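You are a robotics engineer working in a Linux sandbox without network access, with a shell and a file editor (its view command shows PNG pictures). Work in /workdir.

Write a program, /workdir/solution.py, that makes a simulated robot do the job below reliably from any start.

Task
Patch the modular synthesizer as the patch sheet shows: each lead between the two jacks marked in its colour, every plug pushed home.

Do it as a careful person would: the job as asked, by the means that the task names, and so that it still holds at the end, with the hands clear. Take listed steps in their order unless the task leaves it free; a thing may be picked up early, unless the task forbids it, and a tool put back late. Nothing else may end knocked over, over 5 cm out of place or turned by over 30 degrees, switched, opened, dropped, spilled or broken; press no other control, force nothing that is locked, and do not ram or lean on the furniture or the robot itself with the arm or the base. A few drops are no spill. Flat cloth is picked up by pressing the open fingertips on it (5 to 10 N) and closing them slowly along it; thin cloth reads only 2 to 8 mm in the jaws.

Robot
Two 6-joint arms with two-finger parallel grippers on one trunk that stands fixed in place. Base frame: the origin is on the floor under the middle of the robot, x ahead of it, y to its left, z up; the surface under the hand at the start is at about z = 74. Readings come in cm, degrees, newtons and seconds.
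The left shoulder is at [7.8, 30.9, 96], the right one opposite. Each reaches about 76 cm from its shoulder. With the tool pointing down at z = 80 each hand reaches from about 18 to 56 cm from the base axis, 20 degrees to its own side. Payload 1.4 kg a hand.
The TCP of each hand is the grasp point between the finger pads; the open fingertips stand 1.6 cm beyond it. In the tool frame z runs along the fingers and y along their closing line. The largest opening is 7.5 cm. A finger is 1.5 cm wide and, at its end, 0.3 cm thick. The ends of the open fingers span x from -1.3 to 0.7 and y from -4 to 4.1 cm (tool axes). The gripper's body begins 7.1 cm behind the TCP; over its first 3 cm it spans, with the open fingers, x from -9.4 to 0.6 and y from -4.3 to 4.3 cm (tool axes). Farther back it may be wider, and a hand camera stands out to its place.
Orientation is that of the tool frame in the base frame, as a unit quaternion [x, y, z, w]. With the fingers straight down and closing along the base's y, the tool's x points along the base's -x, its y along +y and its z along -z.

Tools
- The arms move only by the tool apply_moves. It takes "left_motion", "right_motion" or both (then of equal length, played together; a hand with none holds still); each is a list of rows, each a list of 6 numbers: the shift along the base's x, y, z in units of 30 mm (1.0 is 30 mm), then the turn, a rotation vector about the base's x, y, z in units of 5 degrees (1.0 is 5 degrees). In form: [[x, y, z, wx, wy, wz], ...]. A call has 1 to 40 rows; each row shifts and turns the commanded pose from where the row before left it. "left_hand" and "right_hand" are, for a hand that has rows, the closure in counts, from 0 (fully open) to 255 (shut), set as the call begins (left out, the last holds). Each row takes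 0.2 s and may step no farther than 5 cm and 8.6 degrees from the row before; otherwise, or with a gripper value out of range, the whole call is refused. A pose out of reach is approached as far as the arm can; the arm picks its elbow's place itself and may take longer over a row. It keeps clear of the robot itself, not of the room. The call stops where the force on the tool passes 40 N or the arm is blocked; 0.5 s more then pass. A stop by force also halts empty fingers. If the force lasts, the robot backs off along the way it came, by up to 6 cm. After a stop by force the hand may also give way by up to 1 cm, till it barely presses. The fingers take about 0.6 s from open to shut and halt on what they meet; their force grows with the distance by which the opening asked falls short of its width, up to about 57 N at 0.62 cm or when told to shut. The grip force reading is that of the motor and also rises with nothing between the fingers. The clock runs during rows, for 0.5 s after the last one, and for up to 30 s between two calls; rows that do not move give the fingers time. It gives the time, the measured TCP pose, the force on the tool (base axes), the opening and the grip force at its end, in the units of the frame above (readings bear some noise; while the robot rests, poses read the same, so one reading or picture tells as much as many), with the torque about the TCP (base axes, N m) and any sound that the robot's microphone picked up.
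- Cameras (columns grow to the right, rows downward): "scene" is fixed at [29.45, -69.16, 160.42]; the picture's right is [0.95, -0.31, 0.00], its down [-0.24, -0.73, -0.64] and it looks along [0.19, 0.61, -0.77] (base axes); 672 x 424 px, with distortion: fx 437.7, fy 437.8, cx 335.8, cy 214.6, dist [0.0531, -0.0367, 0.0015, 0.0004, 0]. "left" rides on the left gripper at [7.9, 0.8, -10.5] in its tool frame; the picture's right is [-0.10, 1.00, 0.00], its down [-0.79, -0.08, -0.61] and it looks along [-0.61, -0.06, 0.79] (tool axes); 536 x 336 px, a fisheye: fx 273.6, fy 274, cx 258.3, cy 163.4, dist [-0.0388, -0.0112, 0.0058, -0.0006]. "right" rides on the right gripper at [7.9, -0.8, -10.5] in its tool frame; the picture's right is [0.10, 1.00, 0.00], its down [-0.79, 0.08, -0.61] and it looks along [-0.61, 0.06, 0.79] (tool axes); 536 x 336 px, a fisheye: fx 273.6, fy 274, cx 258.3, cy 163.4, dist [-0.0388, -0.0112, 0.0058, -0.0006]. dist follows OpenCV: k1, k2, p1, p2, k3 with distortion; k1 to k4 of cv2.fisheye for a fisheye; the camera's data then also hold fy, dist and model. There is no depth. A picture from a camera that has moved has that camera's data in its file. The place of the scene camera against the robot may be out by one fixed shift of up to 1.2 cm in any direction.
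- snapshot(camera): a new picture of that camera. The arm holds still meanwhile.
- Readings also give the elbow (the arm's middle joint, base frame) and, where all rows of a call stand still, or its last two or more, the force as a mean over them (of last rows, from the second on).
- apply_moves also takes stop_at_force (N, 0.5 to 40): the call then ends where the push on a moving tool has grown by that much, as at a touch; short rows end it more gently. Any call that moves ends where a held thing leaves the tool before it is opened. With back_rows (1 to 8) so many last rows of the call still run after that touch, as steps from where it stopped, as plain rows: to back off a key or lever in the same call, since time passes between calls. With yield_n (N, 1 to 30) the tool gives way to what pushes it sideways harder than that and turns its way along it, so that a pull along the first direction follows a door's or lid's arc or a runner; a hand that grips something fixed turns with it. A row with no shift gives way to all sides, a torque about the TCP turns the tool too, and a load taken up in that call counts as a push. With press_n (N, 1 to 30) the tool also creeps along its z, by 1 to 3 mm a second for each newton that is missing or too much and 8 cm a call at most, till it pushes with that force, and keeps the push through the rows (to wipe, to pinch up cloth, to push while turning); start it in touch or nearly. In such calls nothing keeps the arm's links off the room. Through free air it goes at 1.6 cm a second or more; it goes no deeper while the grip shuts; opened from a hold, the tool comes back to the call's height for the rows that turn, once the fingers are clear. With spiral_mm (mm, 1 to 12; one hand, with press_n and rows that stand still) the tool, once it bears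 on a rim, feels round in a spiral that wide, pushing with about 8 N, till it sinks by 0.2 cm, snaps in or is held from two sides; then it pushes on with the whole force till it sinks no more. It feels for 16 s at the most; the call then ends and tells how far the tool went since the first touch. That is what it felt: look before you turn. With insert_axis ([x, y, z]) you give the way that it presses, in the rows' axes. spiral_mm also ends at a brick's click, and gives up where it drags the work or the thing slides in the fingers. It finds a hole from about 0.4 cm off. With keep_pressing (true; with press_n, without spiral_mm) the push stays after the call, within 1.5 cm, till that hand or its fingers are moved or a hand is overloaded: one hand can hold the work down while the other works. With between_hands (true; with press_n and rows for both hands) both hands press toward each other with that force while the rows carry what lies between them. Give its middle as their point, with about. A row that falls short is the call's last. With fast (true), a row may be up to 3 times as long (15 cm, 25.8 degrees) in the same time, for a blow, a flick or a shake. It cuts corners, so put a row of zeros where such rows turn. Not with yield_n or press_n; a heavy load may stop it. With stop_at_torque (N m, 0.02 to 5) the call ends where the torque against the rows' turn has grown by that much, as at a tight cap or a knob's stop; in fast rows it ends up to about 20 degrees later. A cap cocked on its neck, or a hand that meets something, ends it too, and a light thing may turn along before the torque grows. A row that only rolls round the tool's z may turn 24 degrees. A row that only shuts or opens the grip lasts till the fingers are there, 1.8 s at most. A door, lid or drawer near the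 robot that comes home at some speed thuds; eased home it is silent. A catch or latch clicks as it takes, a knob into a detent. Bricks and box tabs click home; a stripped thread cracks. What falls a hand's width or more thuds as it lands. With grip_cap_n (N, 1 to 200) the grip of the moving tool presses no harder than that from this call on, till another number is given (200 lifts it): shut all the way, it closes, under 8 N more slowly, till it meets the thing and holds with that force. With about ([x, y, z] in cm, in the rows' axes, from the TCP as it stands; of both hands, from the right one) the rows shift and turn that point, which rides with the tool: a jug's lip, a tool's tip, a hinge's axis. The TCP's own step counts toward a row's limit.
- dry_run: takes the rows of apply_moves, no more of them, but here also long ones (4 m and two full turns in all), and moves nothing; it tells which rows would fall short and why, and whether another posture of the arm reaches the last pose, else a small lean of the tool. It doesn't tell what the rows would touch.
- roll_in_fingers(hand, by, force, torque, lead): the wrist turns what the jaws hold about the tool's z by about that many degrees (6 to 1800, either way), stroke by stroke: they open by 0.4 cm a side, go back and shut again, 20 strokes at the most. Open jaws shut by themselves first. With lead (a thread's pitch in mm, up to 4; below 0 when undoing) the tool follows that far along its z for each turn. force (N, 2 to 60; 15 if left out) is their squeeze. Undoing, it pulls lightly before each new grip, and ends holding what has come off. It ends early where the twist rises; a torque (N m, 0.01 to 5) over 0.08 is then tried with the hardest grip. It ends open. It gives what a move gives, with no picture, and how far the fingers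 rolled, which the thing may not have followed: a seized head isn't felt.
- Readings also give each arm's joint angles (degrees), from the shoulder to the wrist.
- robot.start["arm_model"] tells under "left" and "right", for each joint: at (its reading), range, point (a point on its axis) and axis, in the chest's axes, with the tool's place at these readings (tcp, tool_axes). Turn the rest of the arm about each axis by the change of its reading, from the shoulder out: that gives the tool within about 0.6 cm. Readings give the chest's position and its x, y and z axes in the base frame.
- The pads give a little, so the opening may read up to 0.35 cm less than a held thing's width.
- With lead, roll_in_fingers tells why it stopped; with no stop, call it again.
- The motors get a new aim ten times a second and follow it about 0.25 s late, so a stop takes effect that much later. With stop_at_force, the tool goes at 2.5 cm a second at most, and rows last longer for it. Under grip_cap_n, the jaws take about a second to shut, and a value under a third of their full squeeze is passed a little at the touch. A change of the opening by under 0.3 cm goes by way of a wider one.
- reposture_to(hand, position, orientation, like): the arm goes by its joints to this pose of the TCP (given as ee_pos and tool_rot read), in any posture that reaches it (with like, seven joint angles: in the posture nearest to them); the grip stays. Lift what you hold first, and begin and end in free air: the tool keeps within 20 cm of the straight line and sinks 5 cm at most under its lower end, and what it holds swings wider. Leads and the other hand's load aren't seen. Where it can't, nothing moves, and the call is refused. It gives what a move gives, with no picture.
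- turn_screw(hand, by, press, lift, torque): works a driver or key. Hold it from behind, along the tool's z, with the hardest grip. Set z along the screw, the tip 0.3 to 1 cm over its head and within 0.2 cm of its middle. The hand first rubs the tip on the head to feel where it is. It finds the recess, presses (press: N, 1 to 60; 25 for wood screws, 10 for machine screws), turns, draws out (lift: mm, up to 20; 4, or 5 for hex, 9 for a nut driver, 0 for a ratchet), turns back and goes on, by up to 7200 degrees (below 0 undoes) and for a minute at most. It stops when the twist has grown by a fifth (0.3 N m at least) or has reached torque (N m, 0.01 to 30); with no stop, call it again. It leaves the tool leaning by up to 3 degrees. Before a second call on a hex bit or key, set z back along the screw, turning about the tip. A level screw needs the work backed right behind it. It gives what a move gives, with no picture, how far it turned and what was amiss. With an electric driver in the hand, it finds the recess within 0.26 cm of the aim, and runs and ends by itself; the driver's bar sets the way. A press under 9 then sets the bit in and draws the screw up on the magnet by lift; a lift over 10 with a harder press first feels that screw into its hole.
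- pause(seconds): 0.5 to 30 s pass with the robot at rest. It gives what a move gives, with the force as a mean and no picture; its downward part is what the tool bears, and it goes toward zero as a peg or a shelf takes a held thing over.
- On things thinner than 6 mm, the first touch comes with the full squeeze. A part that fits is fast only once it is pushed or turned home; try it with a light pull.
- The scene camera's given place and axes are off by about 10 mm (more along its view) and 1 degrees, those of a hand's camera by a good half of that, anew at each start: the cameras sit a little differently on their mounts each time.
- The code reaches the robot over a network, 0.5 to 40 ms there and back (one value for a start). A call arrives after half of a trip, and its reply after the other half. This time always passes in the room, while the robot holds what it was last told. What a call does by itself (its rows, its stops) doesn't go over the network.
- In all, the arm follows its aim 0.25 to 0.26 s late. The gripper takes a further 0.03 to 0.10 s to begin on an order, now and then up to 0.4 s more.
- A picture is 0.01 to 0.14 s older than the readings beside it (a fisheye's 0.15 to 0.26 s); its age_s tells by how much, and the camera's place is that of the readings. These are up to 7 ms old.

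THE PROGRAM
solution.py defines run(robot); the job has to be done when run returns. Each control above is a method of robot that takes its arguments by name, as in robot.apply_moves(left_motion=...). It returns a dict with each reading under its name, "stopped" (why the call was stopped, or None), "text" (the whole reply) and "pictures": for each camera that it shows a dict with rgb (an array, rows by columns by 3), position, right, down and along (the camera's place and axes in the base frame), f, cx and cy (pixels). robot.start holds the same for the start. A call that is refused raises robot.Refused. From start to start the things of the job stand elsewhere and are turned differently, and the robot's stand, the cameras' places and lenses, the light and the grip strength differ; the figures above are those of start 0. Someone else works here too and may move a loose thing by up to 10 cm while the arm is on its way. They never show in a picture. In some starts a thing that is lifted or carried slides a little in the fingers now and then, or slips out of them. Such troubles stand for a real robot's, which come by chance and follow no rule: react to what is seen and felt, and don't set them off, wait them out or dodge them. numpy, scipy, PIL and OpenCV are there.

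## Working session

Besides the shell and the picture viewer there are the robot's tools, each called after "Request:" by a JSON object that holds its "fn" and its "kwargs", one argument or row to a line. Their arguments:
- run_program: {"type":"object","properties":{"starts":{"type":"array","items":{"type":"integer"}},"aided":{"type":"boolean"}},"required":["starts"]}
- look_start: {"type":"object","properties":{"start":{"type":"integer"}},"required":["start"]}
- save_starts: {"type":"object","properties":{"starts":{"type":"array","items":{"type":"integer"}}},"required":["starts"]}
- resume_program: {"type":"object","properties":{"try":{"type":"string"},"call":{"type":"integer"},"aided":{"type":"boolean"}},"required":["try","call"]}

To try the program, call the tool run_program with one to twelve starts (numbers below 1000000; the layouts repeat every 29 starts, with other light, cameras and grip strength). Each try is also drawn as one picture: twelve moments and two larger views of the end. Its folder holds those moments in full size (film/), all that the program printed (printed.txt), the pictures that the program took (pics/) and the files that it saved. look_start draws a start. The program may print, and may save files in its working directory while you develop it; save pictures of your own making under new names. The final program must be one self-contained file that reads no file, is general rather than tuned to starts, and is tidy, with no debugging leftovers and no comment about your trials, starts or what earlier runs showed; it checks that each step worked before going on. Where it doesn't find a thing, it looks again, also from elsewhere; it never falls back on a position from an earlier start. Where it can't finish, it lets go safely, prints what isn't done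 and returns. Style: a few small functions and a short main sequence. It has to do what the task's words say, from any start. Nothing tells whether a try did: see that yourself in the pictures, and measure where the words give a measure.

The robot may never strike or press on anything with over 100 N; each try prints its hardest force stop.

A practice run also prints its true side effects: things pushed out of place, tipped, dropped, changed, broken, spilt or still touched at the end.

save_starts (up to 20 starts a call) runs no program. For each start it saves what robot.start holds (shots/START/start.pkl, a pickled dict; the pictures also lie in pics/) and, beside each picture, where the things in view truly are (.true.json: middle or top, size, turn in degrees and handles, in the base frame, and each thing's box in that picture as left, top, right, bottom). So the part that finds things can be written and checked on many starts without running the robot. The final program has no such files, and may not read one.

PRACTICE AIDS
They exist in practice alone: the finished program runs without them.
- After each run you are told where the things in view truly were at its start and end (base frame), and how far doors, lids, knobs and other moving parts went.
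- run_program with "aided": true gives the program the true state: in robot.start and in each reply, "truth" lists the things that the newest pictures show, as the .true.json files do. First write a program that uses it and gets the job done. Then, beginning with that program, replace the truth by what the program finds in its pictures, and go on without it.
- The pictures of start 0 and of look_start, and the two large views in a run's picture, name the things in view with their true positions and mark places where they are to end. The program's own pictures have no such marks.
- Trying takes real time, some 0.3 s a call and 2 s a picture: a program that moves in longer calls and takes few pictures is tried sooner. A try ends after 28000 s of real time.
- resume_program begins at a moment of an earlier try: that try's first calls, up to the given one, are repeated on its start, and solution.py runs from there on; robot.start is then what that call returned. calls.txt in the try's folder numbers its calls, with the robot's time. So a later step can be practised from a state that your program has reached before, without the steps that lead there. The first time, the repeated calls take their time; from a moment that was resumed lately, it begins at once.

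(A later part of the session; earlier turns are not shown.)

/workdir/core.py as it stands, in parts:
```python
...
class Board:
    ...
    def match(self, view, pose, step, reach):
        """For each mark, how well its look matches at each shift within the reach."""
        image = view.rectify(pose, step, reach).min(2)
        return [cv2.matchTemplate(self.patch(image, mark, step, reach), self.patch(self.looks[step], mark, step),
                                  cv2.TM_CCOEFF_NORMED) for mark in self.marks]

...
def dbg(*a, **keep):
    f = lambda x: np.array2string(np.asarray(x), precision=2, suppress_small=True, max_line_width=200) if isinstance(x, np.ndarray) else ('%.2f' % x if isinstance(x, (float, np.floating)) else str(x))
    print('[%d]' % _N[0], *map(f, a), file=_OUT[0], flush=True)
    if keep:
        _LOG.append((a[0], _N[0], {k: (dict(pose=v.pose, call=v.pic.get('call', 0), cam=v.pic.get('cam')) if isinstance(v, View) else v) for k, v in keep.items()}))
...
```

```bash
cd /workdir; cat src/5_bench.py src/6_fetch.py src/dbg.py
```

```text
# ---------------------------------------------------------------- the bench

def hand_points(opening):
    """Points on the hull of the hand and its camera (tool axes)."""
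    corners = [(0.7, 1.6), (-0.4, 1.6), (-1.8, 0), (-4, -2.2), (-6, -3.7), (-9.4, -4.5), (-9.4, -18), (0.7, -18), (0.7, -7), (0.7, 1.6)]
    x, z = np.vstack([np.linspace(start, end, 8) for start, end in zip(corners, corners[1:])]).T
    y = np.where(z < -4.4, 4.3, opening / 2 + np.interp(z, [-4, -2, 0, 1.6], [1.97, 1.1, 0.52, 0.3]))
    camera = list(product((7, 10), (-2.5, 2.5), (-13, -10)))
    return np.vstack([np.c_[x, side * y, z] for side in (-1, -0.5, 0, 0.5, 1)] + [camera])


class Bench:
    """The two arms and the synthesizer between them. Only one arm is over the table's middle at a time."""

    def __init__(self, robot):
        self.left, self.right = self.arms = Arm(robot, "left"), Arm(robot, "right")
        self.busy, self.panel, self.level = self.right, None, None
        self.places, self.tried, self.plugged, self.home, self.troubles = {}, [], {}, [], 0

    def park(self, arm):
        arm.move(tool_at((25, 52 * arm.outward, 100), 5, 25 * arm.outward), pace=4.5)

    def take(self, arm):
        if arm is not self.busy:
            self.park(self.busy)
        self.busy = arm
        return arm

    def set_panel(self, seen, tcp):
        """Fix where the panel stands, from how it looks from a hand whose place is read better than its tilt."""
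        level = seen @ inv(board_at((0, 0, 0), PANEL_SLOPE, 0))
        turned = turn(0, 0, heading(level[:, 0]))
        x, y, _ = tcp - apply(turned @ inv(level), tcp)
        self.level = shift(x, y, 0) @ turned
        self.panel = self.level @ board_at((0, 0, PANEL_HEIGHT), PANEL_SLOPE, 0)
        dbg("panel", self.panel[:3, 3], heading(self.level[:, 0]), panel=self.panel)  #DBG

    def locate(self, arm, view, search):
        """Correct an arm and its view by the panel, if that is seen. The view's panel is where it then seems to be."""
        count, seen, doubt = (0, None, None) if self.panel is None else PANEL.fit(view, self.panel, 3 if search else 1.5)
        enough = 18 - len(self.plugged) // 2 if search else 10
        if search and count < enough:
            count, seen, doubt = PANEL.search(view)
        dbg("  marks", count)  #DBG
        view.panel = self.panel
        if count < enough:
            return False
        if self.panel is None:
            self.set_panel(seen, arm.pose[:3, 3])
        hand = inv(seen) @ arm.pose
        _, slope = linearise(lambda change: difference(inv(nudge(change)) @ hand, hand), np.zeros(6))
        if not arm.correct(self.panel @ hand, slope @ doubt @ slope.T):
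            if not search or count < enough + 4:
                return False
            self.set_panel(seen, arm.pose[:3, 3])
        view.pose, view.panel = arm.pose @ arm.mount, arm.pose @ inv(hand)
        return True

    def look(self, arm, search=False):
        view = View(arm.snapshot(), arm.pose @ arm.mount)
        view.located = self.locate(arm, view, search)
        return view

    def look_at(self, ahead, aside):
        """Look down at a place on the table, given from the middle of the panel's lower row, with a hand that can."""
        for pitch, arm in product((10, 15, 20, 25, 30), (self.busy, *self.arms)):
            pose = tool_at(apply(self.level, (ahead - 23 * np.tan(np.radians(pitch + 18)), aside, 99)), pitch)
            if arm.reaches(pose):
                self.take(arm).move(pose, opening=7.5)
                return self.look(arm, search=True)
        return None

    def clearance(self, tool, opening, plugs=True):
        """How far the hand is from the robot's own base plate, the case, its knobs and (if asked) the plugs in its panel."""
        points = apply(tool, hand_points(opening))
        (x, y, z), ahead = apply(inv(self.panel), points).T, apply(inv(self.level), points)[:, 0]
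        boxes = [(points[:, 0] - PLATE_EDGE - 0.5, points[:, 2] - PLATE_TOP - 1),
                 (np.abs(x) - CASE_HALF_WIDTH, z - 0.3, -3 - ahead, ahead - 18),
                 (np.abs(x) - 16, z - 1.6, -z, np.abs(y - 11.9) - 1.3),
                 (np.abs(x) - 17, z - 5, -z, np.abs(y - 2.3) - 3.3)]
        return min(np.max(box, axis=0).min() for box in boxes[:3 + plugs])

    def off_loops(self, tool):
        """How far the hand's camera, which would hook them, is from the loops of the leads that are in at both ends."""
        ahead, aside, z = apply(inv(self.level) @ tool, (8.5, 0, -11.3))
        loops = [JACKS[jacks] for jacks in map(self.jacks_with, HUES) if len(jacks) == 2]
        return min((max(abs(aside + x.mean()) - np.ptp(x) / 2 - 2.7, z - 90 - y.max() / 2, ahead - 3, y.min() - LOOP - ahead)
                    for x, y, _ in map(np.transpose, loops)), default=np.inf)

    def jacks_with(self, colour):
        return [jack for jack, plug in self.plugged.items() if plug == colour]

    def aside(self, pose):
        """How far to the left of the panel's middle something is."""
        return apply(inv(self.level), pose[:3, 3])[1]


def survey(bench, arm):
    """Find the camera's true place on a hand, and the panel from there."""
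    middle = 12 if bench.panel is None else bench.panel[1, 3]
    for x, aside, pitch in ((28, 0, 10), (22, 14, 5), (33, 4, 15), (20, 6, 5), (30, 26, 10), (26, 36, 10)):
        y = arm.outward * (max(arm.outward * middle, -2) + aside)
        bench.take(arm).move(tool_at((x, y, 99), pitch), opening=7.5)
        arm.pictures.append(arm.snapshot())
        mount = fit_mount(arm.pictures, arm.mount)
        if mount is not None:
            arm.mount = mount
            if bench.locate(arm, View(arm.pictures[-1], arm.pose @ mount), search=True):
                return
    raise Hopeless(f"the {arm.side} hand does not find the panel")


def read_patch(bench):
    """Read the sheet that stands behind the synthesizer."""
    arm = bench.take(bench.left)
    for ahead, aside, pitch in ((7, 3, 48), (5, 10, 52), (10, 14, 55), (8, -6, 55), (3, 20, 42), (12, 6, 42)):
        pose = tool_at(apply(bench.level, (ahead, aside, 107)), pitch)
        if arm.reaches(pose):
            arm.move(pose)
            patch = read_sheet(View(arm.snapshot(), arm.pose @ arm.mount))
            if patch:
                return patch
    raise Hopeless("the patch sheet cannot be read")


def find_leads(bench):
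    """Note where the plugs of each colour lie on the mats beside the synthesizer."""
    views = [bench.look_at(9, 32 * side) for side in (-1, 1)]
    for view in views: dbg("lookout", "all", bench.busy.side, 0, v=view)  #DBG
    for colour in HUES:
        spots = [spot for view in views if view for spot in spot_plugs(view, colour, bench.panel) if spot[0] > SURE]
        if spots:
            bench.places[colour] = pair_of(bench, spots)
    dbg("places", {colour: [apply(inv(bench.level), plug[:3, 3])[:2].round().tolist() for plug in plugs] for colour, plugs in bench.places.items()})  #DBG


def pair_of(bench, spots):
    """The best of some spotted plugs, with any beside it. The inner one comes first."""
    _, best = max(spots, key=lambda spot: spot[0])
    return sorted((plug for _, plug in spots if distance(plug, best) < 6), key=lambda plug: abs(bench.aside(plug)))


# ---------------------------------------------------------------- fetching a plug

def grasp_pose(pitch):
    """The tool on a lying plug, with the fingertips just on the ground beside it."""
    reach = 1.6 * np.cos(np.radians(pitch)) + 0.7 * np.sin(np.radians(abs(pitch)))
    return tool_at(((34 - pitch) / 40, 0, reach - RADIUS - 0.1), pitch)


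PICK_PITCH, WIDE, LOOSE, CAGE = 48, 3.2, 2.4, 1.8
CARRY_GRASP, PUSH_GRASP = shift(0.95, 0, 0.2) @ grasp_pose(PICK_PITCH), shift(0.9, 0, 0.1) @ grasp_pose(66)


def approach(pitch, roll, yaw=0, along=0):
    """The poses by which the hand comes down on a lying plug (plug axes): two to look from, and two to land by.

    A hand that takes the plug askew swings round from even more askew.
    """
    grasp, swing = shift(0, 0, abs(roll) / 60) @ grasp_pose(pitch), 30 * np.sin(np.radians(yaw))
    poses = tool_at((-pitch / 8, 0, 10), 0.63 * pitch), tool_at((-pitch / 24, 0, 5.5), 0.83 * pitch), shift(0, 0, 1.8) @ grasp, grasp
    return [shift(along + 1.25, 0, 0) @ turn(roll, 0, 0) @ turn(0, 0, yaw + more * swing) @ shift(-1, 0, 0) @ pose
            for pose, more in zip(poses, (2, 1, 0, 0))]


def socket(panel, jack, roll):
    """The frame at the mouth of a jack, its x pointing in."""
    return panel @ shift(*JACKS[jack]) @ turn(0, 0, 90) @ turn(0, 90, 0) @ turn(roll, 0, 0)


def seated(mouth, depth, lean=0):
    """The pose of a plug whose tip is so deep in a jack."""
    return mouth @ shift(depth, 0, 0) @ turn(0, -lean, 0) @ shift(-TIP, 0, 0)


def find_plug(bench, colour):
    """Look for a loose plug of a colour, first where its lead lay. Gives the view and the plug's pose."""
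    places, found = bench.places.get(colour, []), []
    side = np.sign(bench.aside(places[0])) if places else 1
    for ahead, aside in ((9, 32), (0, 24), (-6, 0), (8, 46), (-10, 20), (0, -26), (12, -36)):
        view = bench.look_at(ahead, aside * side)
        spots = [(score, plug) for score, plug in (spot_plugs(view, colour, bench.panel) if view else [])
                 if score > LIKELY and sum(distance(plug, place) < 2.5 for place in bench.tried) < 3]
        dbg("lookout", colour, bench.busy.side, len(spots), v=view)  #DBG
        if any(score > SURE for score, _ in spots):
            found = [(1, view, pair_of(bench, [spot for spot in spots if spot[0] > SURE])[0])]
            break
        found += [(score, view, plug) for score, plug in spots]
    if not found:
        raise Lost(f"no loose {colour} plug is to be seen")
    _, view, plug = max(found, key=lambda spot: spot[0])
    bench.tried.append(plug)
    return view, plug


def can_pick(bench, arm, plug, poses, opening, margin):
    """Whether an arm can go through an approach with a margin. A margin below zero lets it pass among the loops."""
    tools = [plug @ pose for pose in poses]
    return (all(bench.clearance(tool, opening) > margin and (margin < 0 or bench.off_loops(tool) > margin) for tool in tools)
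            and arm.reaches(tools[-1], tools[0]))


def roll_at(bench, arm, jack):
    """The roll about a jack's axis with which an arm can put a plug in, leaning it a little; None if there is none."""
    for roll, lean in sorted(product(range(0, -61 * arm.outward, -5 * arm.outward), (-2, 1, 4)), key=lambda pair: abs(pair[0]) + 5 * pair[1]):
        mouth = socket(bench.panel, jack, roll)
        if arm.reaches(*(seated(mouth, depth, lean) @ CARRY_GRASP for depth in (-1, 1)), seated(mouth, HOME) @ PUSH_GRASP):
            return roll
    return None


def plan(bench, plug, routes, margin=0.3, yaws=(0, 15, -15, 30, -30)):
    """The route (arm, jack, roll) that suits a plug as it lies, and the approach and opening to pick it up with; or None."""
    ways, options = sorted((2 * abs(roll) + abs(yaw), roll, yaw) for roll in range(-20, 21, 5) for yaw in yaws), []
    for arm in {arm for arm, _, _ in routes}:
        for cost, roll, yaw in ways:
            way = approach(PICK_PITCH, roll, yaw), WIDE + abs(yaw) / 30
            if can_pick(bench, arm, plug, *way, margin):
                options += [(cost + abs(route[2]) + 8 * distance(plug, socket(bench.panel, route[1], 0)) + 4 * (arm is not bench.busy), route, *way)
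                            for route in routes if route[0] is arm]
                _WAY[id(way[0])] = (roll, yaw)  #DBG
                break
    dbg("plan", apply(inv(bench.level), plug[:3, 3]), heading(plug[:, 0]), [(round(cost), arm.side, int(jack), roll, _WAY[id(poses)]) for cost, (arm, jack, roll), poses, _ in options])  #DBG
    return min(options, key=lambda option: option[0])[1:] if options else None


def pick(bench, arm, colour, plug, poses, opening):
    """Come down on a plug by sight and grasp it."""
    arm.move(shift(0, 0, 9) @ plug @ poses[0], plug @ poses[0], opening=opening)
    doubt = spread(0.3, 1, 0.4, 0.5, 3, 8)
    for reach, onward, touch in ((2, poses[1:2], None), (1, poses[2:], 0.5)):
        view = bench.look(arm)
        share, plug, doubt = fit_plug(view, colour, [plug], doubt + spread(0.1, 0.1, 0.1, 0.3, 0.5, 0.5), reach)
        dbg("plug", share, plug[:3, 3], difference(plug, lying(plug))[3:], heading(plug[:, 0]), v=view, plug=plug, tool=arm.pose, colour=colour)  #DBG
        if share < 0.55:
            raise Trouble(f"the {colour} plug is not where it was")
        arm.move(*(lying(plug) @ pose for pose in onward), pace=2, touch=touch)
    grasp_plug(arm, colour, lying(plug) @ poses[-1])


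def grasp_plug(arm, colour, tool):
    """Narrow the fingers about a plug, settle them on the ground, and shut them."""
    arm.move(shift(0, 0, -0.3) @ tool, opening=CAGE, touch=0.5)
    arm.picked_at = arm.pose
    arm.grip(0)
    if not arm.holds_plug(by_barrel=False):
        raise Trouble(f"the fingers missed the {colour} plug")


def lay_down(arm, tool):
    """Carry the held plug to a pose of the tool on the ground, and let it go between the fingers."""
    lifted = at_height(arm.pose, max(arm.pose[2, 3], tool[2, 3] + min(2 + distance(tool, arm.pose) / 2, 20)))
    arm.move(*straight(arm.pose, lifted, 3), at_height(tool, lifted[2, 3]), shift(0, 0, 1.5) @ tool, tool, pace=2, touch=0.5)
    arm.grip(CAGE)


def free_spots(bench, view, colour, plug):
    """Places on a plug's mat to lay it, best first: near, clear of other leads, new, and little turned, since its lead is stiff."""
    others = np.max([view.tint(other) for other in HUES if other != colour], axis=0)
    footprint = np.mgrid[-6:7:0.5, -2.5:2.6:0.5, :1].reshape(3, -1).T
    side, skew = bench.aside(bench.places.get(colour, [plug])[0]), heading((inv(bench.level) @ plug)[:, 0])
    places = [place for places in bench.places.values() for place in places if bench.aside(place) * side > 0]
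    spots = [shift(*place[:3, 3]) @ frame(bench.level[:3, :3]) @ shift(-back, 0, 0) @ turn(0, 0, share * skew)
             for place, back, share in product(places, (1, 4, 8, 11), (1, 0.5, 0))]
    return sorted(spots, key=lambda spot: distance(spot, plug) + abs(difference(spot, plug)[5]) / 6
                  + 200 * sample(others, view.project(apply(spot, footprint))).mean()
                  + 6 * sum(distance(spot, place) < 4 for place in bench.tried[:-1]))


def awkward_grasp(bench, plug, spot, arms):
    """The plainest way to take a plug from above and lay it on a spot: arm, approach, and the turn that it is laid with."""
    for margin, pitches in ((0.3, (20, 0, -15)), (-0.2, (-15, 0, 20))):
        for along, arm, yaw, roll, pitch in product((0, 1, 1.9, 4), arms, (0, 180), (0, 10, -10, 20, -20, 30, -30), pitches):
            poses = approach(pitch, roll, yaw, along)
            if can_pick(bench, arm, plug, poses, LOOSE, margin):
                for twist in (0, 35, -35, 70, -70):
                    if can_pick(bench, arm, spot @ turn(0, 0, twist), poses[-1:], LOOSE, 0.3):
                        dbg("relay", arm.side, "margin", margin, "along", along, "yaw", yaw, "roll", roll, "pitch", pitch, "twist", twist, spot[:3, 3], heading(spot[:, 0]))  #DBG
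                        return arm, poses, twist
    raise Trouble("no hand gets at a plug")


def lay_better(bench, view, colour, plug, routes):
    """Move an awkward plug to where it can be fetched. Gives its route if it is then in the hand.

    Its lead would pull it back, so the fingers stay about it while they turn to their new grasp.
    """
    for spot in free_spots(bench, view, colour, plug):
        choice = plan(bench, spot, routes, margin=1.5, yaws=[0])
        if choice:
            break
    else:
        raise Trouble(f"there is no place to fetch the {colour} plug from")
    route, (*_, regrasp), _ = choice
    arm, poses, twist = awkward_grasp(bench, plug, spot, sorted(bench.arms, key=lambda arm: arm is not route[0]))
    pick(bench, bench.take(arm), colour, plug, poses, LOOSE)
    laid, by_barrel = spot @ turn(0, 0, twist) @ poses[-1], arm.holds_plug()
    lay_down(arm, laid)
    view = bench.look(arm)
    guesses = [spot @ turn(0, 0, skew) for skew in sorted(range(-32, 33, 8), key=abs)]
    share, plug, _ = fit_plug(view, colour, guesses, spread(1, 0.5, 0.1, 0.5, 1, 20), 1.5, arm)
    tool = spot @ shift(*apply(inv(spot) @ plug, (0.7, 0, 0))[:2] - (0.7, 0), 0) @ regrasp
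    dbg("laid", share, difference(plug, spot), v=view, tool=arm.pose, plug=plug, colour=colour, width=arm.width)  #DBG
    if share < 0.6 or not by_barrel or arm is not route[0] or abs(difference(tool, laid)[5]) > 30:
        back_off(arm)
        return None
    arm.move(*straight(laid, tool, 4), pace=1, touch=1)
    grasp_plug(arm, colour, tool)
    return route


def fetch(bench, colour, routes):
    """Get a plug into a hand that can put it in a jack. Gives its route, or None if it has only been moved."""
    view, plug = find_plug(bench, colour)
    choice = plan(bench, plug, routes)
    if choice is None:
        return lay_better(bench, view, colour, plug, routes)
    route, poses, opening = choice
    pick(bench, bench.take(route[0]), colour, plug, poses, opening)
    return route


def back_off(arm):
    """Draw a hand back into free air, and steady its aim there."""
    away = shift(-3.4, 0, 4.9) @ arm.pose
    arm.move(away, at_height(away, max(away[2, 3], 95)), pace=2, touch=2.5)
    arm.renew_aim()


# ---- development logging and replay
import pickle as _pk, time as _tm, glob as _gl, os as _os, traceback as _tb
_LOG = []; _OUT = [None]; _N = [0]; _REC = []; _WAY = {}
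REPLAY = eval(_os.environ.get('REPLAY', 'None'))
def dbg(*a, **keep):
    f = lambda x: np.array2string(np.asarray(x), precision=2, suppress_small=True, max_line_width=200) if isinstance(x, np.ndarray) else ('%.2f' % x if isinstance(x, (float, np.floating)) else str(x))
    print('[%d]' % _N[0], *map(f, a), file=_OUT[0], flush=True)
    if keep:
        _LOG.append((a[0], _N[0], {k: (dict(pose=v.pose, call=v.pic.get('call', 0), cam=v.pic.get('cam')) if isinstance(v, View) else v) for k, v in keep.items()}))
_vi = View.__init__
def _vinit(self, picture, *a, **k):
    _vi(self, picture, *a, **k); self.pic = picture
View.__init__ = _vinit
def _slim(r):
    return {**r, 'pictures': {c: {**p, 'rgb': cv2.imencode('.png', np.asarray(p['rgb'], np.uint8))[1]} for c, p in r['pictures'].items()}}
def _full(r):
    return {**r, 'pictures': {c: {**p, 'rgb': cv2.imdecode(p['rgb'], 1)} for c, p in r['pictures'].items()}}
def load_run(d):
    return _pk.load(open(d + '/log.pkl', 'rb')), _pk.load(open(d + '/rec.pkl', 'rb'))
def view_of(rec, v):
    return View(_full(rec[v['call']][2])['pictures'][v['cam']], v['pose'])
class EndOfReplay(BaseException): pass
class _Rec:
    def __init__(s, r):
        s._r = r; s._old = _pk.load(open(REPLAY[0] + '/rec.pkl', 'rb'))[:REPLAY[1] + 1] if REPLAY else []
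        s.start = _full(s._old[0][2]) if REPLAY else r.start; s.Refused = r.Refused if r else ValueError
        for c, p in s.start['pictures'].items(): p.update(call=0, cam=c)
        _REC.append(('start', {}, _slim(s.start))); s._warned = False
    def __getattr__(s, k):
        def call(**kw):
            _N[0] += 1
            if _N[0] < len(s._old):
                ok, okw, r = s._old[_N[0]]; r = _full(r)
                same = ok == k and okw.keys() == kw.keys() and all(np.shape(okw[x]) == np.shape(kw[x]) and (okw[x] == kw[x] or np.allclose(okw[x], kw[x], atol=.02)) for x in kw)
                if not same and not s._warned: dbg('  !! REPLAY DIVERGES', k, ok); s._warned = True
                if ok != k: raise EndOfReplay()
            elif s._r is None: raise EndOfReplay()
            else: r = getattr(s._r, k)(**kw)
            for c, p in r['pictures'].items(): p.update(call=_N[0], cam=c)
            _REC.append((k, kw, _slim(r)))
            extra = [l for l in r['text'].split('\n') if not l.startswith(('left_', 'right_', 'clock', 'chest', 'left joints', 'right joints', 'taken', 'stops so far'))]
            if extra or r.get('stopped'): dbg('  !!', k, r.get('stopped'), extra)
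            if r.get('truth'): _LOG.append(('truth', _N[0], r['truth']))
            return r
        return call
if 'run' in globals():
    _run = run
    def run(robot):
        _OUT[0] = open('dbg.txt', 'w'); t = _tm.time()
        try: _run(_Rec(robot))
        finally:
            print('real time %.0f s, cpu %.0f s' % (_tm.time() - t, _tm.process_time())); _pk.dump(_LOG, open('log.pkl', 'wb')); _pk.dump(_REC, open('rec.pkl', 'wb'))
```

```bash
cd /workdir; cat src/2_vision.py src/3_plugs.py; cat build.py
```

```text
# ---------------------------------------------------------------- pictures

class View:
    """A picture from a hand's fisheye camera, with the camera's pose."""

    def __init__(self, picture, pose):
        self.rgb = np.asarray(picture["rgb"], np.float32)
        self.pose = pose
        self.focal = np.array([picture["f"], picture["fy"]])
        self.centre = np.array([picture["cx"], picture["cy"]])
        self.lens = np.r_[np.asarray(picture["dist"])[::-1], 1]

    @property
    def eye(self):
        return self.pose[:3, 3]

    def project(self, points):
        local = (points - self.eye) @ self.pose[:3, :3]
        off = np.hypot(local[..., 0], local[..., 1]) + 1e-9
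        angle = np.arctan2(off, local[..., 2])
        scale = angle * np.polyval(self.lens, angle ** 2) / off
        return local[..., :2] * scale[..., None] * self.focal + self.centre

    def rays(self, pixels):
        flat = (np.asarray(pixels, float) - self.centre) / self.focal
        angle = off = norm(flat, axis=-1, keepdims=True) + 1e-9
        for _ in range(8):
            angle = off / np.polyval(self.lens, angle ** 2)
        return np.concatenate([flat / off * np.sin(angle), np.cos(angle)], -1) @ self.pose[:3, :3].T

    def gaps(self, points, edges, normals):
        """By how many pixels points lie outside their edges."""
        return ((self.project(points) - edges) * normals).sum(1)

    def rectify(self, board, step, margin=0):
        """The picture redrawn on the plane of a board."""
        pixels = self.project(apply(board, board_grid(step, margin))).astype(np.float32)
        return cv2.remap(self.rgb, pixels, None, cv2.INTER_CUBIC)

    def tint(self, colour, slack=0, pale=False):
        """How surely (0 to 1) each pixel has a lead's hue, give or take the slack.

        Wood is as warm as some leads, so pale pixels such as highlights count only if asked.
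        """
        hue, saturation, value = cv2.split(cv2.cvtColor(self.rgb, cv2.COLOR_RGB2HSV))
        middle, width = HUES[colour]
        off = np.abs((hue - middle + 180) % 360 - 180) - slack
        least = np.interp(hue, [0, 12, 27, 60, 80, 330, 360], [0.5, 0.55, 0.68, 0.4, 0.27, 0.27, 0.5]) * (0.6 if pale else 1)
        return (ramp(off, width + 2, width - 2) * ramp(saturation, least - 0.04, least + 0.04)
                * ramp(saturation * value, 12, 24)).astype(np.float32)


def sample(image, pixels):
    if image.ndim == 3:
        return np.stack([sample(channel, pixels) for channel in cv2.split(image)], -1)
    return map_coordinates(image, [pixels[..., 1], pixels[..., 0]], order=1)


def peak_offset(before, at, after):
    return np.clip(0.5 * (before - after) / np.minimum(before - 2 * at + after, -1e-9), -1, 1)


def find_edges(image, pixels, normals, reach, tint=None):
    """The steepest fall (in a colour picture: change) along each normal, and its size.

    With a tint, an edge counts for more where the tint ends at it.
    """
    steps = np.arange(-reach - 0.75, reach + 0.8, 0.25)
    profile = sample(image, pixels[:, None] + steps[:, None] * normals[:, None])
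    fall = profile[:, :-6] - profile[:, 6:]
    fall = cv2.GaussianBlur(norm(fall, axis=-1) if image.ndim == 3 else fall, (0, 1), 2)
    favour = 1
    if tint is not None:
        inner, outer = (sample(tint, pixels[:, None] + (steps[3:-3, None] + side) * normals[:, None]) for side in (-2, 2.5))
        favour = (0.3 + inner) * (1.25 - outer)
    peaks = fall >= cv2.dilate(fall, np.ones((1, 3)))
    best = np.clip((fall * favour * peaks).argmax(1), 1, fall.shape[1] - 2)
    before, at, after = (fall[np.arange(len(best)), best + k] for k in (-1, 0, 1))
    found = steps[best + 3] + 0.25 * peak_offset(before, at, after)
    return pixels + found[:, None] * normals, np.where((at >= before) & (at >= after), at, 0)


def normals_of(tangents):
    return np.c_[tangents[:, 1], -tangents[:, 0]] / (norm(tangents, axis=1, keepdims=True) + 1e-12)


# ---------------------------------------------------------------- the camera on the hand

def finger_outline():
    """Points on the outline of the open fingers, and the outline's direction at them (tool axes)."""
    z = np.linspace(-3.5, 1.3, 16)
    back = np.c_[np.full(16, 0.7), 3.75 + np.interp(z, [-4, -2, 0, 1.6], [1.97, 1.09, 0.52, 0.29]), z]
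    end = np.linspace((0.7, 3.97, 1.6), (0.7, 3.82, 1.6), 5)
    sole = np.linspace((0.45, 3.75, 1.6), (0, 3.75, 1.6), 4)
    z = np.linspace(1.3, -2, 14)
    front = np.c_[np.interp(z, [-2, 0, 1.6], [-3, -1.8, -0.41]), np.full(14, 3.75), z]
    parts = [(part * (1, side, 1), side) for side in (-1, 1) for part in (back, end, sole, front)]
    return (np.vstack([part for part, _ in parts]),
            np.vstack([-side * np.gradient(part, axis=0) for part, side in parts]))


def fit_mount(pictures, nominal):
    """The camera's true pose on the hand, from the open fingers in its pictures; None if unclear."""
    view = View(pictures[0], nominal)
    darkness = 255 - np.max([np.mean(picture["rgb"], axis=2) for picture in pictures], axis=0).astype(np.float32)
    points, along = finger_outline()
    normals = normals_of(view.project(points + 0.01 * along) - view.project(points))
    shifts = np.mgrid[-1.5:1.6:0.15, -1.5:1.6:0.15, -1.5:1.6:0.15].reshape(3, -1).T
    pixels, soft = view.project(points + shifts[:, None]), cv2.GaussianBlur(darkness, (0, 0), 1)
    contrast = sample(soft, pixels - 1.5 * normals) - sample(soft, pixels + 1.5 * normals)
    hand = shift(*shifts[np.sqrt(np.maximum(contrast, 0)).sum(1).argmax()])
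    for reach in (4, 2.5, 2):
        edges, contrast = find_edges(darkness, view.project(apply(hand, points)), normals, reach)
        hand, _ = adjust(hand, lambda pose: 2 * ramp(contrast, 2, 10) * view.gaps(apply(pose, points), edges, normals),
                         np.eye(4), spread(2, 2, 2, 0.3, 0.3, 0.3))
    good = (contrast > 9) & (np.abs(view.gaps(apply(hand, points), edges, normals)) < 0.8)
    dbg("mount", hand[:3, 3], rotation_vector(hand), good.reshape(2, -1).mean(1))  #DBG
    return inv(hand) @ nominal if good.reshape(2, -1).mean(1).min() > 0.7 else None


# ---------------------------------------------------------------- the panel and the sheet

def board_grid(step, margin=0):
    x, y = np.meshgrid(np.arange(-21 - margin, 21.001 + margin, step), np.arange(-4 - margin, 19.001 + margin, step))
    return np.stack([x, y, 0 * x], -1)


class Board:
    """A flat face known by its marks: groups of (places, half the size of a mark, its discs' radius and brightness)."""

    def __init__(self, slope, height, *groups):
        self.slope, self.height = slope, height
        image = np.zeros(board_grid(0.05).shape[:2], np.float32)
        for places, _, discs in groups:
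            for (x, y, _), (radius, brightness) in product(places, discs):
                cv2.circle(image, (round((x + 21) * 320), round((y + 4) * 320)), round(radius * 320), brightness, -1, shift=4)
        self.looks = {step: cv2.GaussianBlur(image, (0, 0), np.hypot(1.8, 6 * step))[::round(step * 20), ::round(step * 20)]
                      for step in (0.05, 0.1)}
        self.marks = np.vstack([np.c_[places[:, :2].round(1), np.full(len(places), half)] for places, half, _ in groups])

    @staticmethod
    def patch(image, mark, step, margin=0):
        x, y, half = mark
        left, top, size = round((x + 21 - half) / step), round((y + 4 - half) / step), round(2 * (half + margin) / step) + 1
        return image[top:top + size, left:left + size]

    def match(self, view, pose, step, reach):
        """For each mark, how well its look matches at each shift within the reach."""
        image = view.rectify(pose, step, reach).min(2)
        return [cv2.matchTemplate(self.patch(image, mark, step, reach), self.patch(self.looks[step], mark, step),
                                  cv2.TM_CCOEFF_NORMED) for mark in self.marks]

    def fit(self, view, expected, reach):
        """Refine a pose that is off by up to the reach. Gives how many marks fit, the pose and its covariance."""
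        votes = sum(cv2.dilate(np.maximum(score - 0.5, 0), np.ones((7, 7))) for score in self.match(view, expected, 0.1, reach))
        y, x = np.unravel_index(cv2.GaussianBlur(votes, (0, 0), 2).argmax(), votes.shape)
        board = expected @ shift(x * 0.1 - reach, y * 0.1 - reach, 0)
        for step, reach, scale in ((0.1, 0.8, 3), (0.1, 0.5, 1), (0.05, 0.25, 0.3)):
            points, seen = [], []
            for (u, v, _), score in zip(self.marks, self.match(view, board, step, reach)):
                y, x = np.unravel_index(score.argmax(), score.shape)
                if score[y, x] > 0.7 and 0 < min(x, y) and max(x, y) < len(score) - 1:
                    points.append((u, v, 0))
                    seen.append((u + (x + peak_offset(*score[y, x - 1:x + 2])) * step - reach,
                                 v + (y + peak_offset(*score[y - 1:y + 2, x])) * step - reach, 0))
            if len(points) < 8:
                return 0, board, None
            pixels = view.project(apply(board, seen))
            board, doubt = adjust(board, lambda pose: (view.project(apply(pose, points)) - pixels).ravel() / scale,
                                  expected, spread(5, 5, 5, 6, 6, 6))
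        return int((norm(view.project(apply(board, points)) - pixels, axis=1) < 0.7).sum()), board, doubt

    def search(self, view):
        """Find the board anywhere on the table by its jacks, and fit it."""
        spots = np.zeros(view.rgb.shape[:2], np.float32)
        for size in (9, 11, 13, 17, 21, 27):
            padded = np.pad(view.rgb.min(2), size // 2, mode="edge")
            pattern = cv2.resize(self.patch(self.looks[0.05], self.marks[0], 0.05), (size, size), interpolation=cv2.INTER_AREA)
            spots = np.maximum(spots, cv2.matchTemplate(padded, pattern, cv2.TM_CCOEFF_NORMED))
        spots = cv2.GaussianBlur(cv2.dilate(ramp(spots, 0.55, 0.8), np.ones((5, 5))), (0, 0), 2)
        places = np.mgrid[20:95:0.8, -50:60:0.8, self.height:self.height + 1].reshape(3, -1).T
        guesses = []
        for yaw in range(-32, 33, 4):
            offsets = apply(board_at((0, 0, 0), self.slope, yaw), self.marks[:len(JACKS)] * (1, 1, 0))
            score = sample(spots, view.project(places[:, None] + offsets)).sum(1)
            guesses.append((score.max(), board_at(places[score.argmax()], self.slope, yaw)))
        guesses.sort(key=lambda guess: -guess[0])
        return max((self.fit(view, pose, 3) for _, pose in guesses[:4]), key=lambda fit: fit[0])


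PANEL = Board(PANEL_SLOPE, PANEL_HEIGHT, (JACKS, 1.1, [(0.85, 1), (0.4, -0.2)]), (SCREWS, 0.5, [(0.22, 1)]))
SHEET = Board(SHEET_SLOPE, SHEET_HEIGHT, (JACKS * SHEET_SCALE, 1.2, [(0.7, -1)]), (KNOBS * SHEET_SCALE, 1.9, [(1.3, -1)]))


def read_sheet(view):
    """The two jacks that the sheet marks in each colour; None unless every jack on it is plain to see."""
    count, sheet, _ = SHEET.search(view)
    ring = np.array([(np.cos(angle), np.sin(angle), 0) for angle in np.arange(0, 6.2, np.pi / 6)])
    around, inside = (sample(view.rgb, view.project(apply(sheet, (JACKS * SHEET_SCALE)[:, None] + radius * ring))) for radius in (1.4, 0.35))
    paper = np.percentile(around, 75, axis=(0, 1)) + 1
    hue, saturation, value = cv2.cvtColor(np.float32([inside.mean(1) / paper]), cv2.COLOR_RGB2HSV)[0].T
    dbg("sheet", count, sheet[:3, 3], paper, hue.round(), saturation * value, np.median(around / paper, axis=(1, 2)))  #DBG
    if count < 12 or np.median(around / paper, axis=(1, 2)).min() < 0.6:
        return None
    marked = {}
    for jack in np.flatnonzero(saturation * value > 0.2):
        marked.setdefault(min(HUES, key=lambda colour: abs((hue[jack] - HUES[colour][0] + 180) % 360 - 180)), []).append(jack)
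    return marked if marked and all(len(jacks) == 2 for jacks in marked.values()) else None

# ---------------------------------------------------------------- the plugs

SURE, LIKELY = 0.8, 0.62  # scores of a spotted plug


def lying(plug):
    return shift(*plug[:3, 3]) @ turn(0, 0, heading(plug[:, 0]))


def plug_pattern(angle, step):
    """Weights that add up to 1 on a barrel lying at this heading, and to less on any other shape."""
    x, y = np.meshgrid(*[np.arange(-3, 3.001, step)] * 2)
    along, across = apply(turn(0, 0, -angle), np.stack([x, y, 0 * x], -1)).transpose(2, 0, 1)[:2]
    across = np.abs(across)
    parts = ((1.0, (np.abs(along) < 1.4) & (across < 0.55)), (0.3, (np.abs(along + 2.3) < 0.5) & (across < 0.2)),
             (-1.0, (np.abs(along) < 2.4) & (np.abs(across - 1.3) < 0.3)), (-0.6, (np.abs(along - 2.5) < 0.5) & (across < 0.8)))
    return sum(weight * part / part.sum() for weight, part in parts).astype(np.float32) / 1.3


def spot_plugs(view, colour, panel, step=0.15):
    """The score and pose of the plugs of a colour that lie flat in a view, off the synthesizer."""
    x, y = np.meshgrid(np.arange(-30, 22, step) + panel[0, 3], np.arange(-32, 32, step) + view.eye[1])
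    places = np.stack([x, y, 0 * x + MAT + RADIUS], -1)
    flat = cv2.remap(view.tint(colour), view.project(places).astype(np.float32), None, cv2.INTER_LINEAR)
    eye, ends = apply(inv(panel), view.eye), apply(inv(panel), places)
    crossing = eye + (ends - eye) * (eye[2] / (eye[2] - ends[..., 2:]))
    hidden = (np.abs(crossing[..., 0]) < CASE_HALF_WIDTH + 0.5) & (crossing[..., 1] > -3)
    angles = np.arange(-180, 180, 10)
    scores = np.array([cv2.filter2D(flat, -1, plug_pattern(angle, step)) for angle in angles])
    best, plugs = scores.max(0) * ~hidden * (np.abs(ends[..., 0]) < 56), []
    while best.max() > 0.5 and len(plugs) < 6:
        row, column = np.unravel_index(best.argmax(), best.shape)
        middle = places[row, column]
        plug = shift(*middle) @ turn(0, 0, angles[scores[:, row, column].argmax()]) @ shift(-BARREL / 2, 0, 0)
        drop = (MAT - TABLE) * ramp(abs(ends[row, column, 0]), MAT_EDGE + 0.8, MAT_EDGE - 0.4)
        grounded = shift(*drop * (middle - view.eye) / (view.eye - middle)[2]) @ plug
        share, fitted, _ = fit_plug(view, colour, [grounded], spread(0.7, 0.7, 0.05, 0.5, 0.5, 8), 0.5)
        plugs.append((0.3 * best.max() + 0.7 * share, lying(fitted) if share > 0.6 else grounded))
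        dbg("spot", colour, best.max(), share, places[row, column], heading(plug[:, 0]))  #DBG
        cv2.line(best, *(np.int32((apply(plug, (x, 0, 0)) - places[0, 0])[:2] / step).tolist() for x in (-1.5, 4.5)), 0, round(2.4 / step))
    return plugs


def barrel_outline(view, plug):
    """Points of the barrel (plug axes) that make its outline in a view, and the outline's direction."""
    eye = apply(inv(plug), view.eye)
    facing, limb = np.arctan2(eye[2], eye[1]), np.arccos(min(RADIUS / norm(eye[1:]), 1))
    rear = 2 * np.pi - limb if eye[0] < 0 else -limb
    parts = [np.linspace(start, end, count + 2)[1:-1] for start, end, count in (
        ((0, -limb), (BARREL, -limb), 9), ((BARREL, -limb), (BARREL, limb), 13),
        ((BARREL, limb), (0, limb), 9), ((0, limb), (0, rear), 15))]
    parts = [np.c_[x, RADIUS * np.cos(facing + angle), RADIUS * np.sin(facing + angle)] for x, angle in map(np.transpose, parts)]
    return np.vstack(parts), np.vstack([np.gradient(part, axis=0) for part in parts])


def centre_plug(view, tint, plug, reach):
    """Shift a plug across the line of sight, by up to the reach, onto the best patch of its colour."""
    outline = view.project(apply(plug, barrel_outline(view, plug)[0]))
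    middle = apply(plug, (BARREL / 2, 0, 0))
    pixel, size = view.project(middle), view.focal[0] / norm(middle - view.eye)
    half, reach = int(np.abs(outline - pixel).max() + 0.6 * size), int(reach * size) + 1
    inside = cv2.fillConvexPoly(np.zeros((2 * half + 1,) * 2, np.uint8), cv2.convexHull(np.int32(outline - pixel + half + 0.5)), 1)
    gap = cv2.distanceTransform(1 - inside, cv2.DIST_L2, 3)
    around = (gap > 1) & (gap < 0.4 * size)
    patch = cv2.getRectSubPix(tint, (2 * (half + reach) + 1,) * 2, pixel.tolist())
    score = cv2.matchTemplate(patch, np.float32(inside / inside.sum() - around / around.sum()), cv2.TM_CCORR)
    score -= 0.1 * ((np.indices(score.shape) - reach) ** 2).sum(0) / reach ** 2
    found = pixel + np.array(np.unravel_index(score.argmax(), score.shape))[::-1] - reach
    return shift(*view.eye + view.rays(found) * norm(middle - view.eye) - middle) @ plug, score.max()


def behind_fingers(view, points, tool, opening):
    """Which points the fingers hide in a view."""
    rays = points[:, None] + np.linspace(0, 0.5, 40)[:, None] * (view.eye - points[:, None])
    x, y, z = np.moveaxis(apply(inv(tool), rays), -1, 0)
    within = np.abs(np.abs(y) - opening / 2 - 0.3) < 0.3 + 0.15 * ramp(norm(rays - points[:, None], axis=2), 0, 1)
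    return (within & (x < 0.85) & (z < 1.75) & (z < x + 2.2)).any(1)


def fit_plug(view, colour, guesses, doubt, reach, arm=None, pale=False):
    """Fit a plug's pose to its outline. Gives the share of the outline that fits, the pose and its covariance.

    The first guess is the likeliest. Blur changes the outline's size, so that counts fully only close by, in an arm's fingers.
    """
    image, tint, expected = view.rgb - 0.7 * view.rgb.mean(2, keepdims=True), view.tint(colour, 4, pale), guesses[0]
    fits = [centre_plug(view, tint, guess, reach) for guess in guesses]
    plug, score = fits[np.argmax([score - 0.005 * norm(difference(guess, expected)) for (_, score), guess in zip(fits, guesses)])]

    def gaps(pose):
        pixels = view.gaps(apply(pose, points), edges, normals)
        return pixels if arm else pixels - 0.9 * np.average(pixels, weights=weight ** 2 + 1e-6)

    for reach in (4, 3, 2, 1.5):
        points, along = barrel_outline(view, plug)
        pixels = view.project(apply(plug, points))
        normals = normals_of(view.project(apply(plug, points + 0.01 * along)) - pixels)
        normals *= np.sign(((pixels - pixels.mean(0)) * normals).sum())
        edges, contrast = find_edges(image, pixels, normals, reach, tint)
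        boot = view.project(apply(plug, np.linspace((-0.3, 0, 0), (BOOT - 0.5, 0, 0), 12)))
        size = view.focal[0] / norm(plug[:3, 3] - view.eye)
        free = (points[:, 0] > 0) | (norm(pixels[:, None] - boot, axis=2).min(1) > 0.45 * size)
        if arm:
            free &= ~behind_fingers(view, apply(plug, points), arm.pose, arm.width)
        length = ramp(norm(view.project(apply(plug, points + along)) - pixels, axis=1), 0, 2) * free
        weight = ramp(contrast, 2, 8) * np.sqrt(length) * 4 / reach
        plug, covariance = adjust(plug, lambda pose: weight * gaps(pose), expected, doubt)
    good = (contrast > 5) & (np.abs(gaps(plug)) < 1.2)
    view.fit = (view.project(apply(plug, points)), edges, weight, gaps(plug), score)  #DBG
    return length[good].sum() / (length.sum() + 1) * (score > 0.2), plug, covariance


"""build.py [dev|final|extra.py] [run_dir call]"""
import glob,sys
src=''.join(open(f).read() for f in sorted(glob.glob('/workdir/src/[0-9]*.py')))
mode=sys.argv[1] if len(sys.argv)>1 else 'dev'
dbg=open('/workdir/src/dbg.py').read()
open('/workdir/core.py','w').write(src+dbg)
if len(sys.argv)>2: dbg=dbg.replace("REPLAY = eval(_os.environ.get('REPLAY', 'None'))","REPLAY = ('/workdir/%s', %s)"%(sys.argv[2],sys.argv[3]))
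if mode=='final': open('/workdir/solution.py','w').write(''.join(l for l in src.splitlines(True) if not l.rstrip().endswith('#DBG')).rstrip()+'\n')
elif mode=='dev': open('/workdir/solution.py','w').write(src+dbg)
else: open('/workdir/solution.py','w').write(src+open(mode).read()+dbg)
```

```bash
cd /workdir; cat > t53.py <<'E'
import numpy as np,glob,re
for d in sorted(glob.glob('runs/028_start*')):
    R=[]
    for l in open(d+'/dbg.txt'):
        m=re.match(r'\[\d+\] X (.*)',l)
        if m: R.append([float(x) for x in m.group(1).split()])
    R=np.array(R); print(d,len(R), 'stops',sum('Y stopped' in l for l in open(d+'/dbg.txt')))
    for gp in ((-1,.8),(-1,.2),(-.5,.8),(-.5,.2),(-1,2)):
        s=''
        for off in (0.25,0,-.25,-.5):
            r=R[(R[:,1]==gp[0])&(R[:,2]==gp[1])&(R[:,0]==off)]
            if not len(r): continue
            s+=' | %5.2f '%off+''.join('H' if x>0.5 else '.' for x in r[:,6])+' (%5.2f,%5.2f)'%tuple((r[:,7:9]-r[:,4:6]).mean(0))
        print(gp,s)
E
python3 t53.py
```

```text
runs/028_start46 60 stops 0
(-1, 0.8)  |  0.25 ... (-0.27, 0.43) |  0.00 HHH ( 0.10, 0.01) | -0.25 ... (-0.21,-0.04) | -0.50 ... (-0.08,-0.08)
(-1, 0.2)  |  0.25 ... (-0.32, 0.28) |  0.00 HHH (-0.09, 0.00) | -0.25 H.H (-0.07, 0.09) | -0.50 ... (-0.23, 0.14)
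(-0.5, 0.8)  |  0.25 H.H ( 0.05, 0.06) |  0.00 HHH ( 0.28,-0.06) | -0.25 ... (-0.04, 0.42) | -0.50 ... (-0.00, 0.28)
(-0.5, 0.2)  |  0.25 ... (-0.28, 0.26) |  0.00 .HH (-0.13, 0.06) | -0.25 .HH (-0.11, 0.42) | -0.50 H.. (-0.18, 0.25)
(-1, 2)  |  0.25 ... (-0.35, 0.31) |  0.00 ... (-0.33, 0.29) | -0.25 ..H (-0.28, 0.26) | -0.50 ... (-0.28, 0.17)
runs/028_start60 60 stops 0
(-1, 0.8)  |  0.25 HHH ( 0.13,-0.16) |  0.00 HH. ( 0.00,-0.06) | -0.25 ..H ( 0.04,-0.02) | -0.50 ... ( 0.04,-0.06)
(-1, 0.2)  |  0.25 HHH ( 0.11,-0.16) |  0.00 HHH ( 0.04,-0.00) | -0.25 .HH (-0.02, 0.14) | -0.50 ... ( 0.01, 0.05)
(-0.5, 0.8)  |  0.25 HH. ( 0.02,-0.04) |  0.00 HHH ( 0.08, 0.03) | -0.25 HHH ( 0.04, 0.15) | -0.50 ... ( 0.09,-0.11)
(-0.5, 0.2)  |  0.25 HHH ( 0.04,-0.21) |  0.00 HHH ( 0.09, 0.05) | -0.25 H.. ( 0.05, 0.10) | -0.50 ... ( 0.01, 0.09)
(-1, 2)  |  0.25 HHH ( 0.02,-0.25) |  0.00 HHH ( 0.09, 0.02) | -0.25 ... ( 0.09,-0.09) | -0.50 ... ( 0.04,-0.03)
runs/028_start64 60 stops 0
(-1, 0.8)  |  0.25 HH. ( 0.02,-0.07) |  0.00 .H. (-0.02, 0.02) | -0.25 ... ( 0.02, 0.08) | -0.50 ... ( 0.01, 0.05)
(-1, 0.2)  |  0.25 HHH ( 0.11,-0.21) |  0.00 HHH ( 0.03, 0.07) | -0.25 ..H ( 0.06, 0.14) | -0.50 ... (-0.01, 0.12)
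(-0.5, 0.8)  |  0.25 HHH ( 0.10,-0.21) |  0.00 HHH ( 0.07, 0.02) | -0.25 ..H ( 0.06, 0.20) | -0.50 ... (-0.02, 0.11)
(-0.5, 0.2)  |  0.25 HH. ( 0.00,-0.04) |  0.00 HHH ( 0.06, 0.00) | -0.25 ..H (-0.03, 0.10) | -0.50 ... ( 0.00, 0.06)
(-1, 2)  |  0.25 HHH ( 0.04,-0.21) |  0.00 H.H ( 0.13, 0.02) | -0.25 ... (-0.04, 0.03) | -0.50 ... (-0.00,-0.01)
runs/028_start65 60 stops 0
(-1, 0.8)  |  0.25 ... ( 0.07, 0.29) |  0.00 HH. ( 0.09, 0.12) | -0.25 HHH ( 0.13, 0.38) | -0.50 .H. ( 0.01, 0.21)
(-1, 0.2)  |  0.25 ..H ( 0.17, 0.19) |  0.00 H.. ( 0.12, 0.25) | -0.25 H.H ( 0.14, 0.32) | -0.50 ..H ( 0.15, 0.23)
(-0.5, 0.8)  |  0.25 HHH ( 0.28,-0.08) |  0.00 HHH ( 0.22, 0.01) | -0.25 HHH ( 0.29, 0.12) | -0.50 HHH ( 0.21, 0.42)
(-0.5, 0.2)  |  0.25 H.. ( 0.10, 0.12) |  0.00 H.H ( 0.09, 0.20) | -0.25 HHH ( 0.04, 0.22) | -0.50 .HH ( 0.06, 0.32)
(-1, 2)  |  0.25 H.. (-0.05, 0.09) |  0.00 H.. (-0.01, 0.46) | -0.25 .HH (-0.06, 0.27) | -0.50 .HH ( 0.01, 0.44)
runs/028_start97 60 stops 0
(-1, 0.8)  |  0.25 ..H (-0.11, 0.08) |  0.00 HHH (-0.24, 0.26) | -0.25 ... (-0.15, 0.11) | -0.50 ..H (-0.16, 0.11)
(-1, 0.2)  |  0.25 H.H (-0.21,-0.01) |  0.00 .HH (-0.12, 0.08) | -0.25 ..H (-0.18, 0.21) | -0.50 ... (-0.13, 0.15)
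(-0.5, 0.8)  |  0.25 HHH (-0.28,-0.03) |  0.00 .HH (-0.37, 0.11) | -0.25 H.H (-0.24, 0.47) | -0.50 .H. (-0.20, 0.31)
(-0.5, 0.2)  |  0.25 ... (-0.16, 0.17) |  0.00 HH. (-0.17, 0.23) | -0.25 HH. (-0.24, 0.22) | -0.50 H.. (-0.28, 0.22)
(-1, 2)  |  0.25 H.. (-0.05, 0.08) |  0.00 .HH (-0.03, 0.00) | -0.25 HHH (-0.14, 0.27) | -0.50 H.. (-0.16, 0.31)
```

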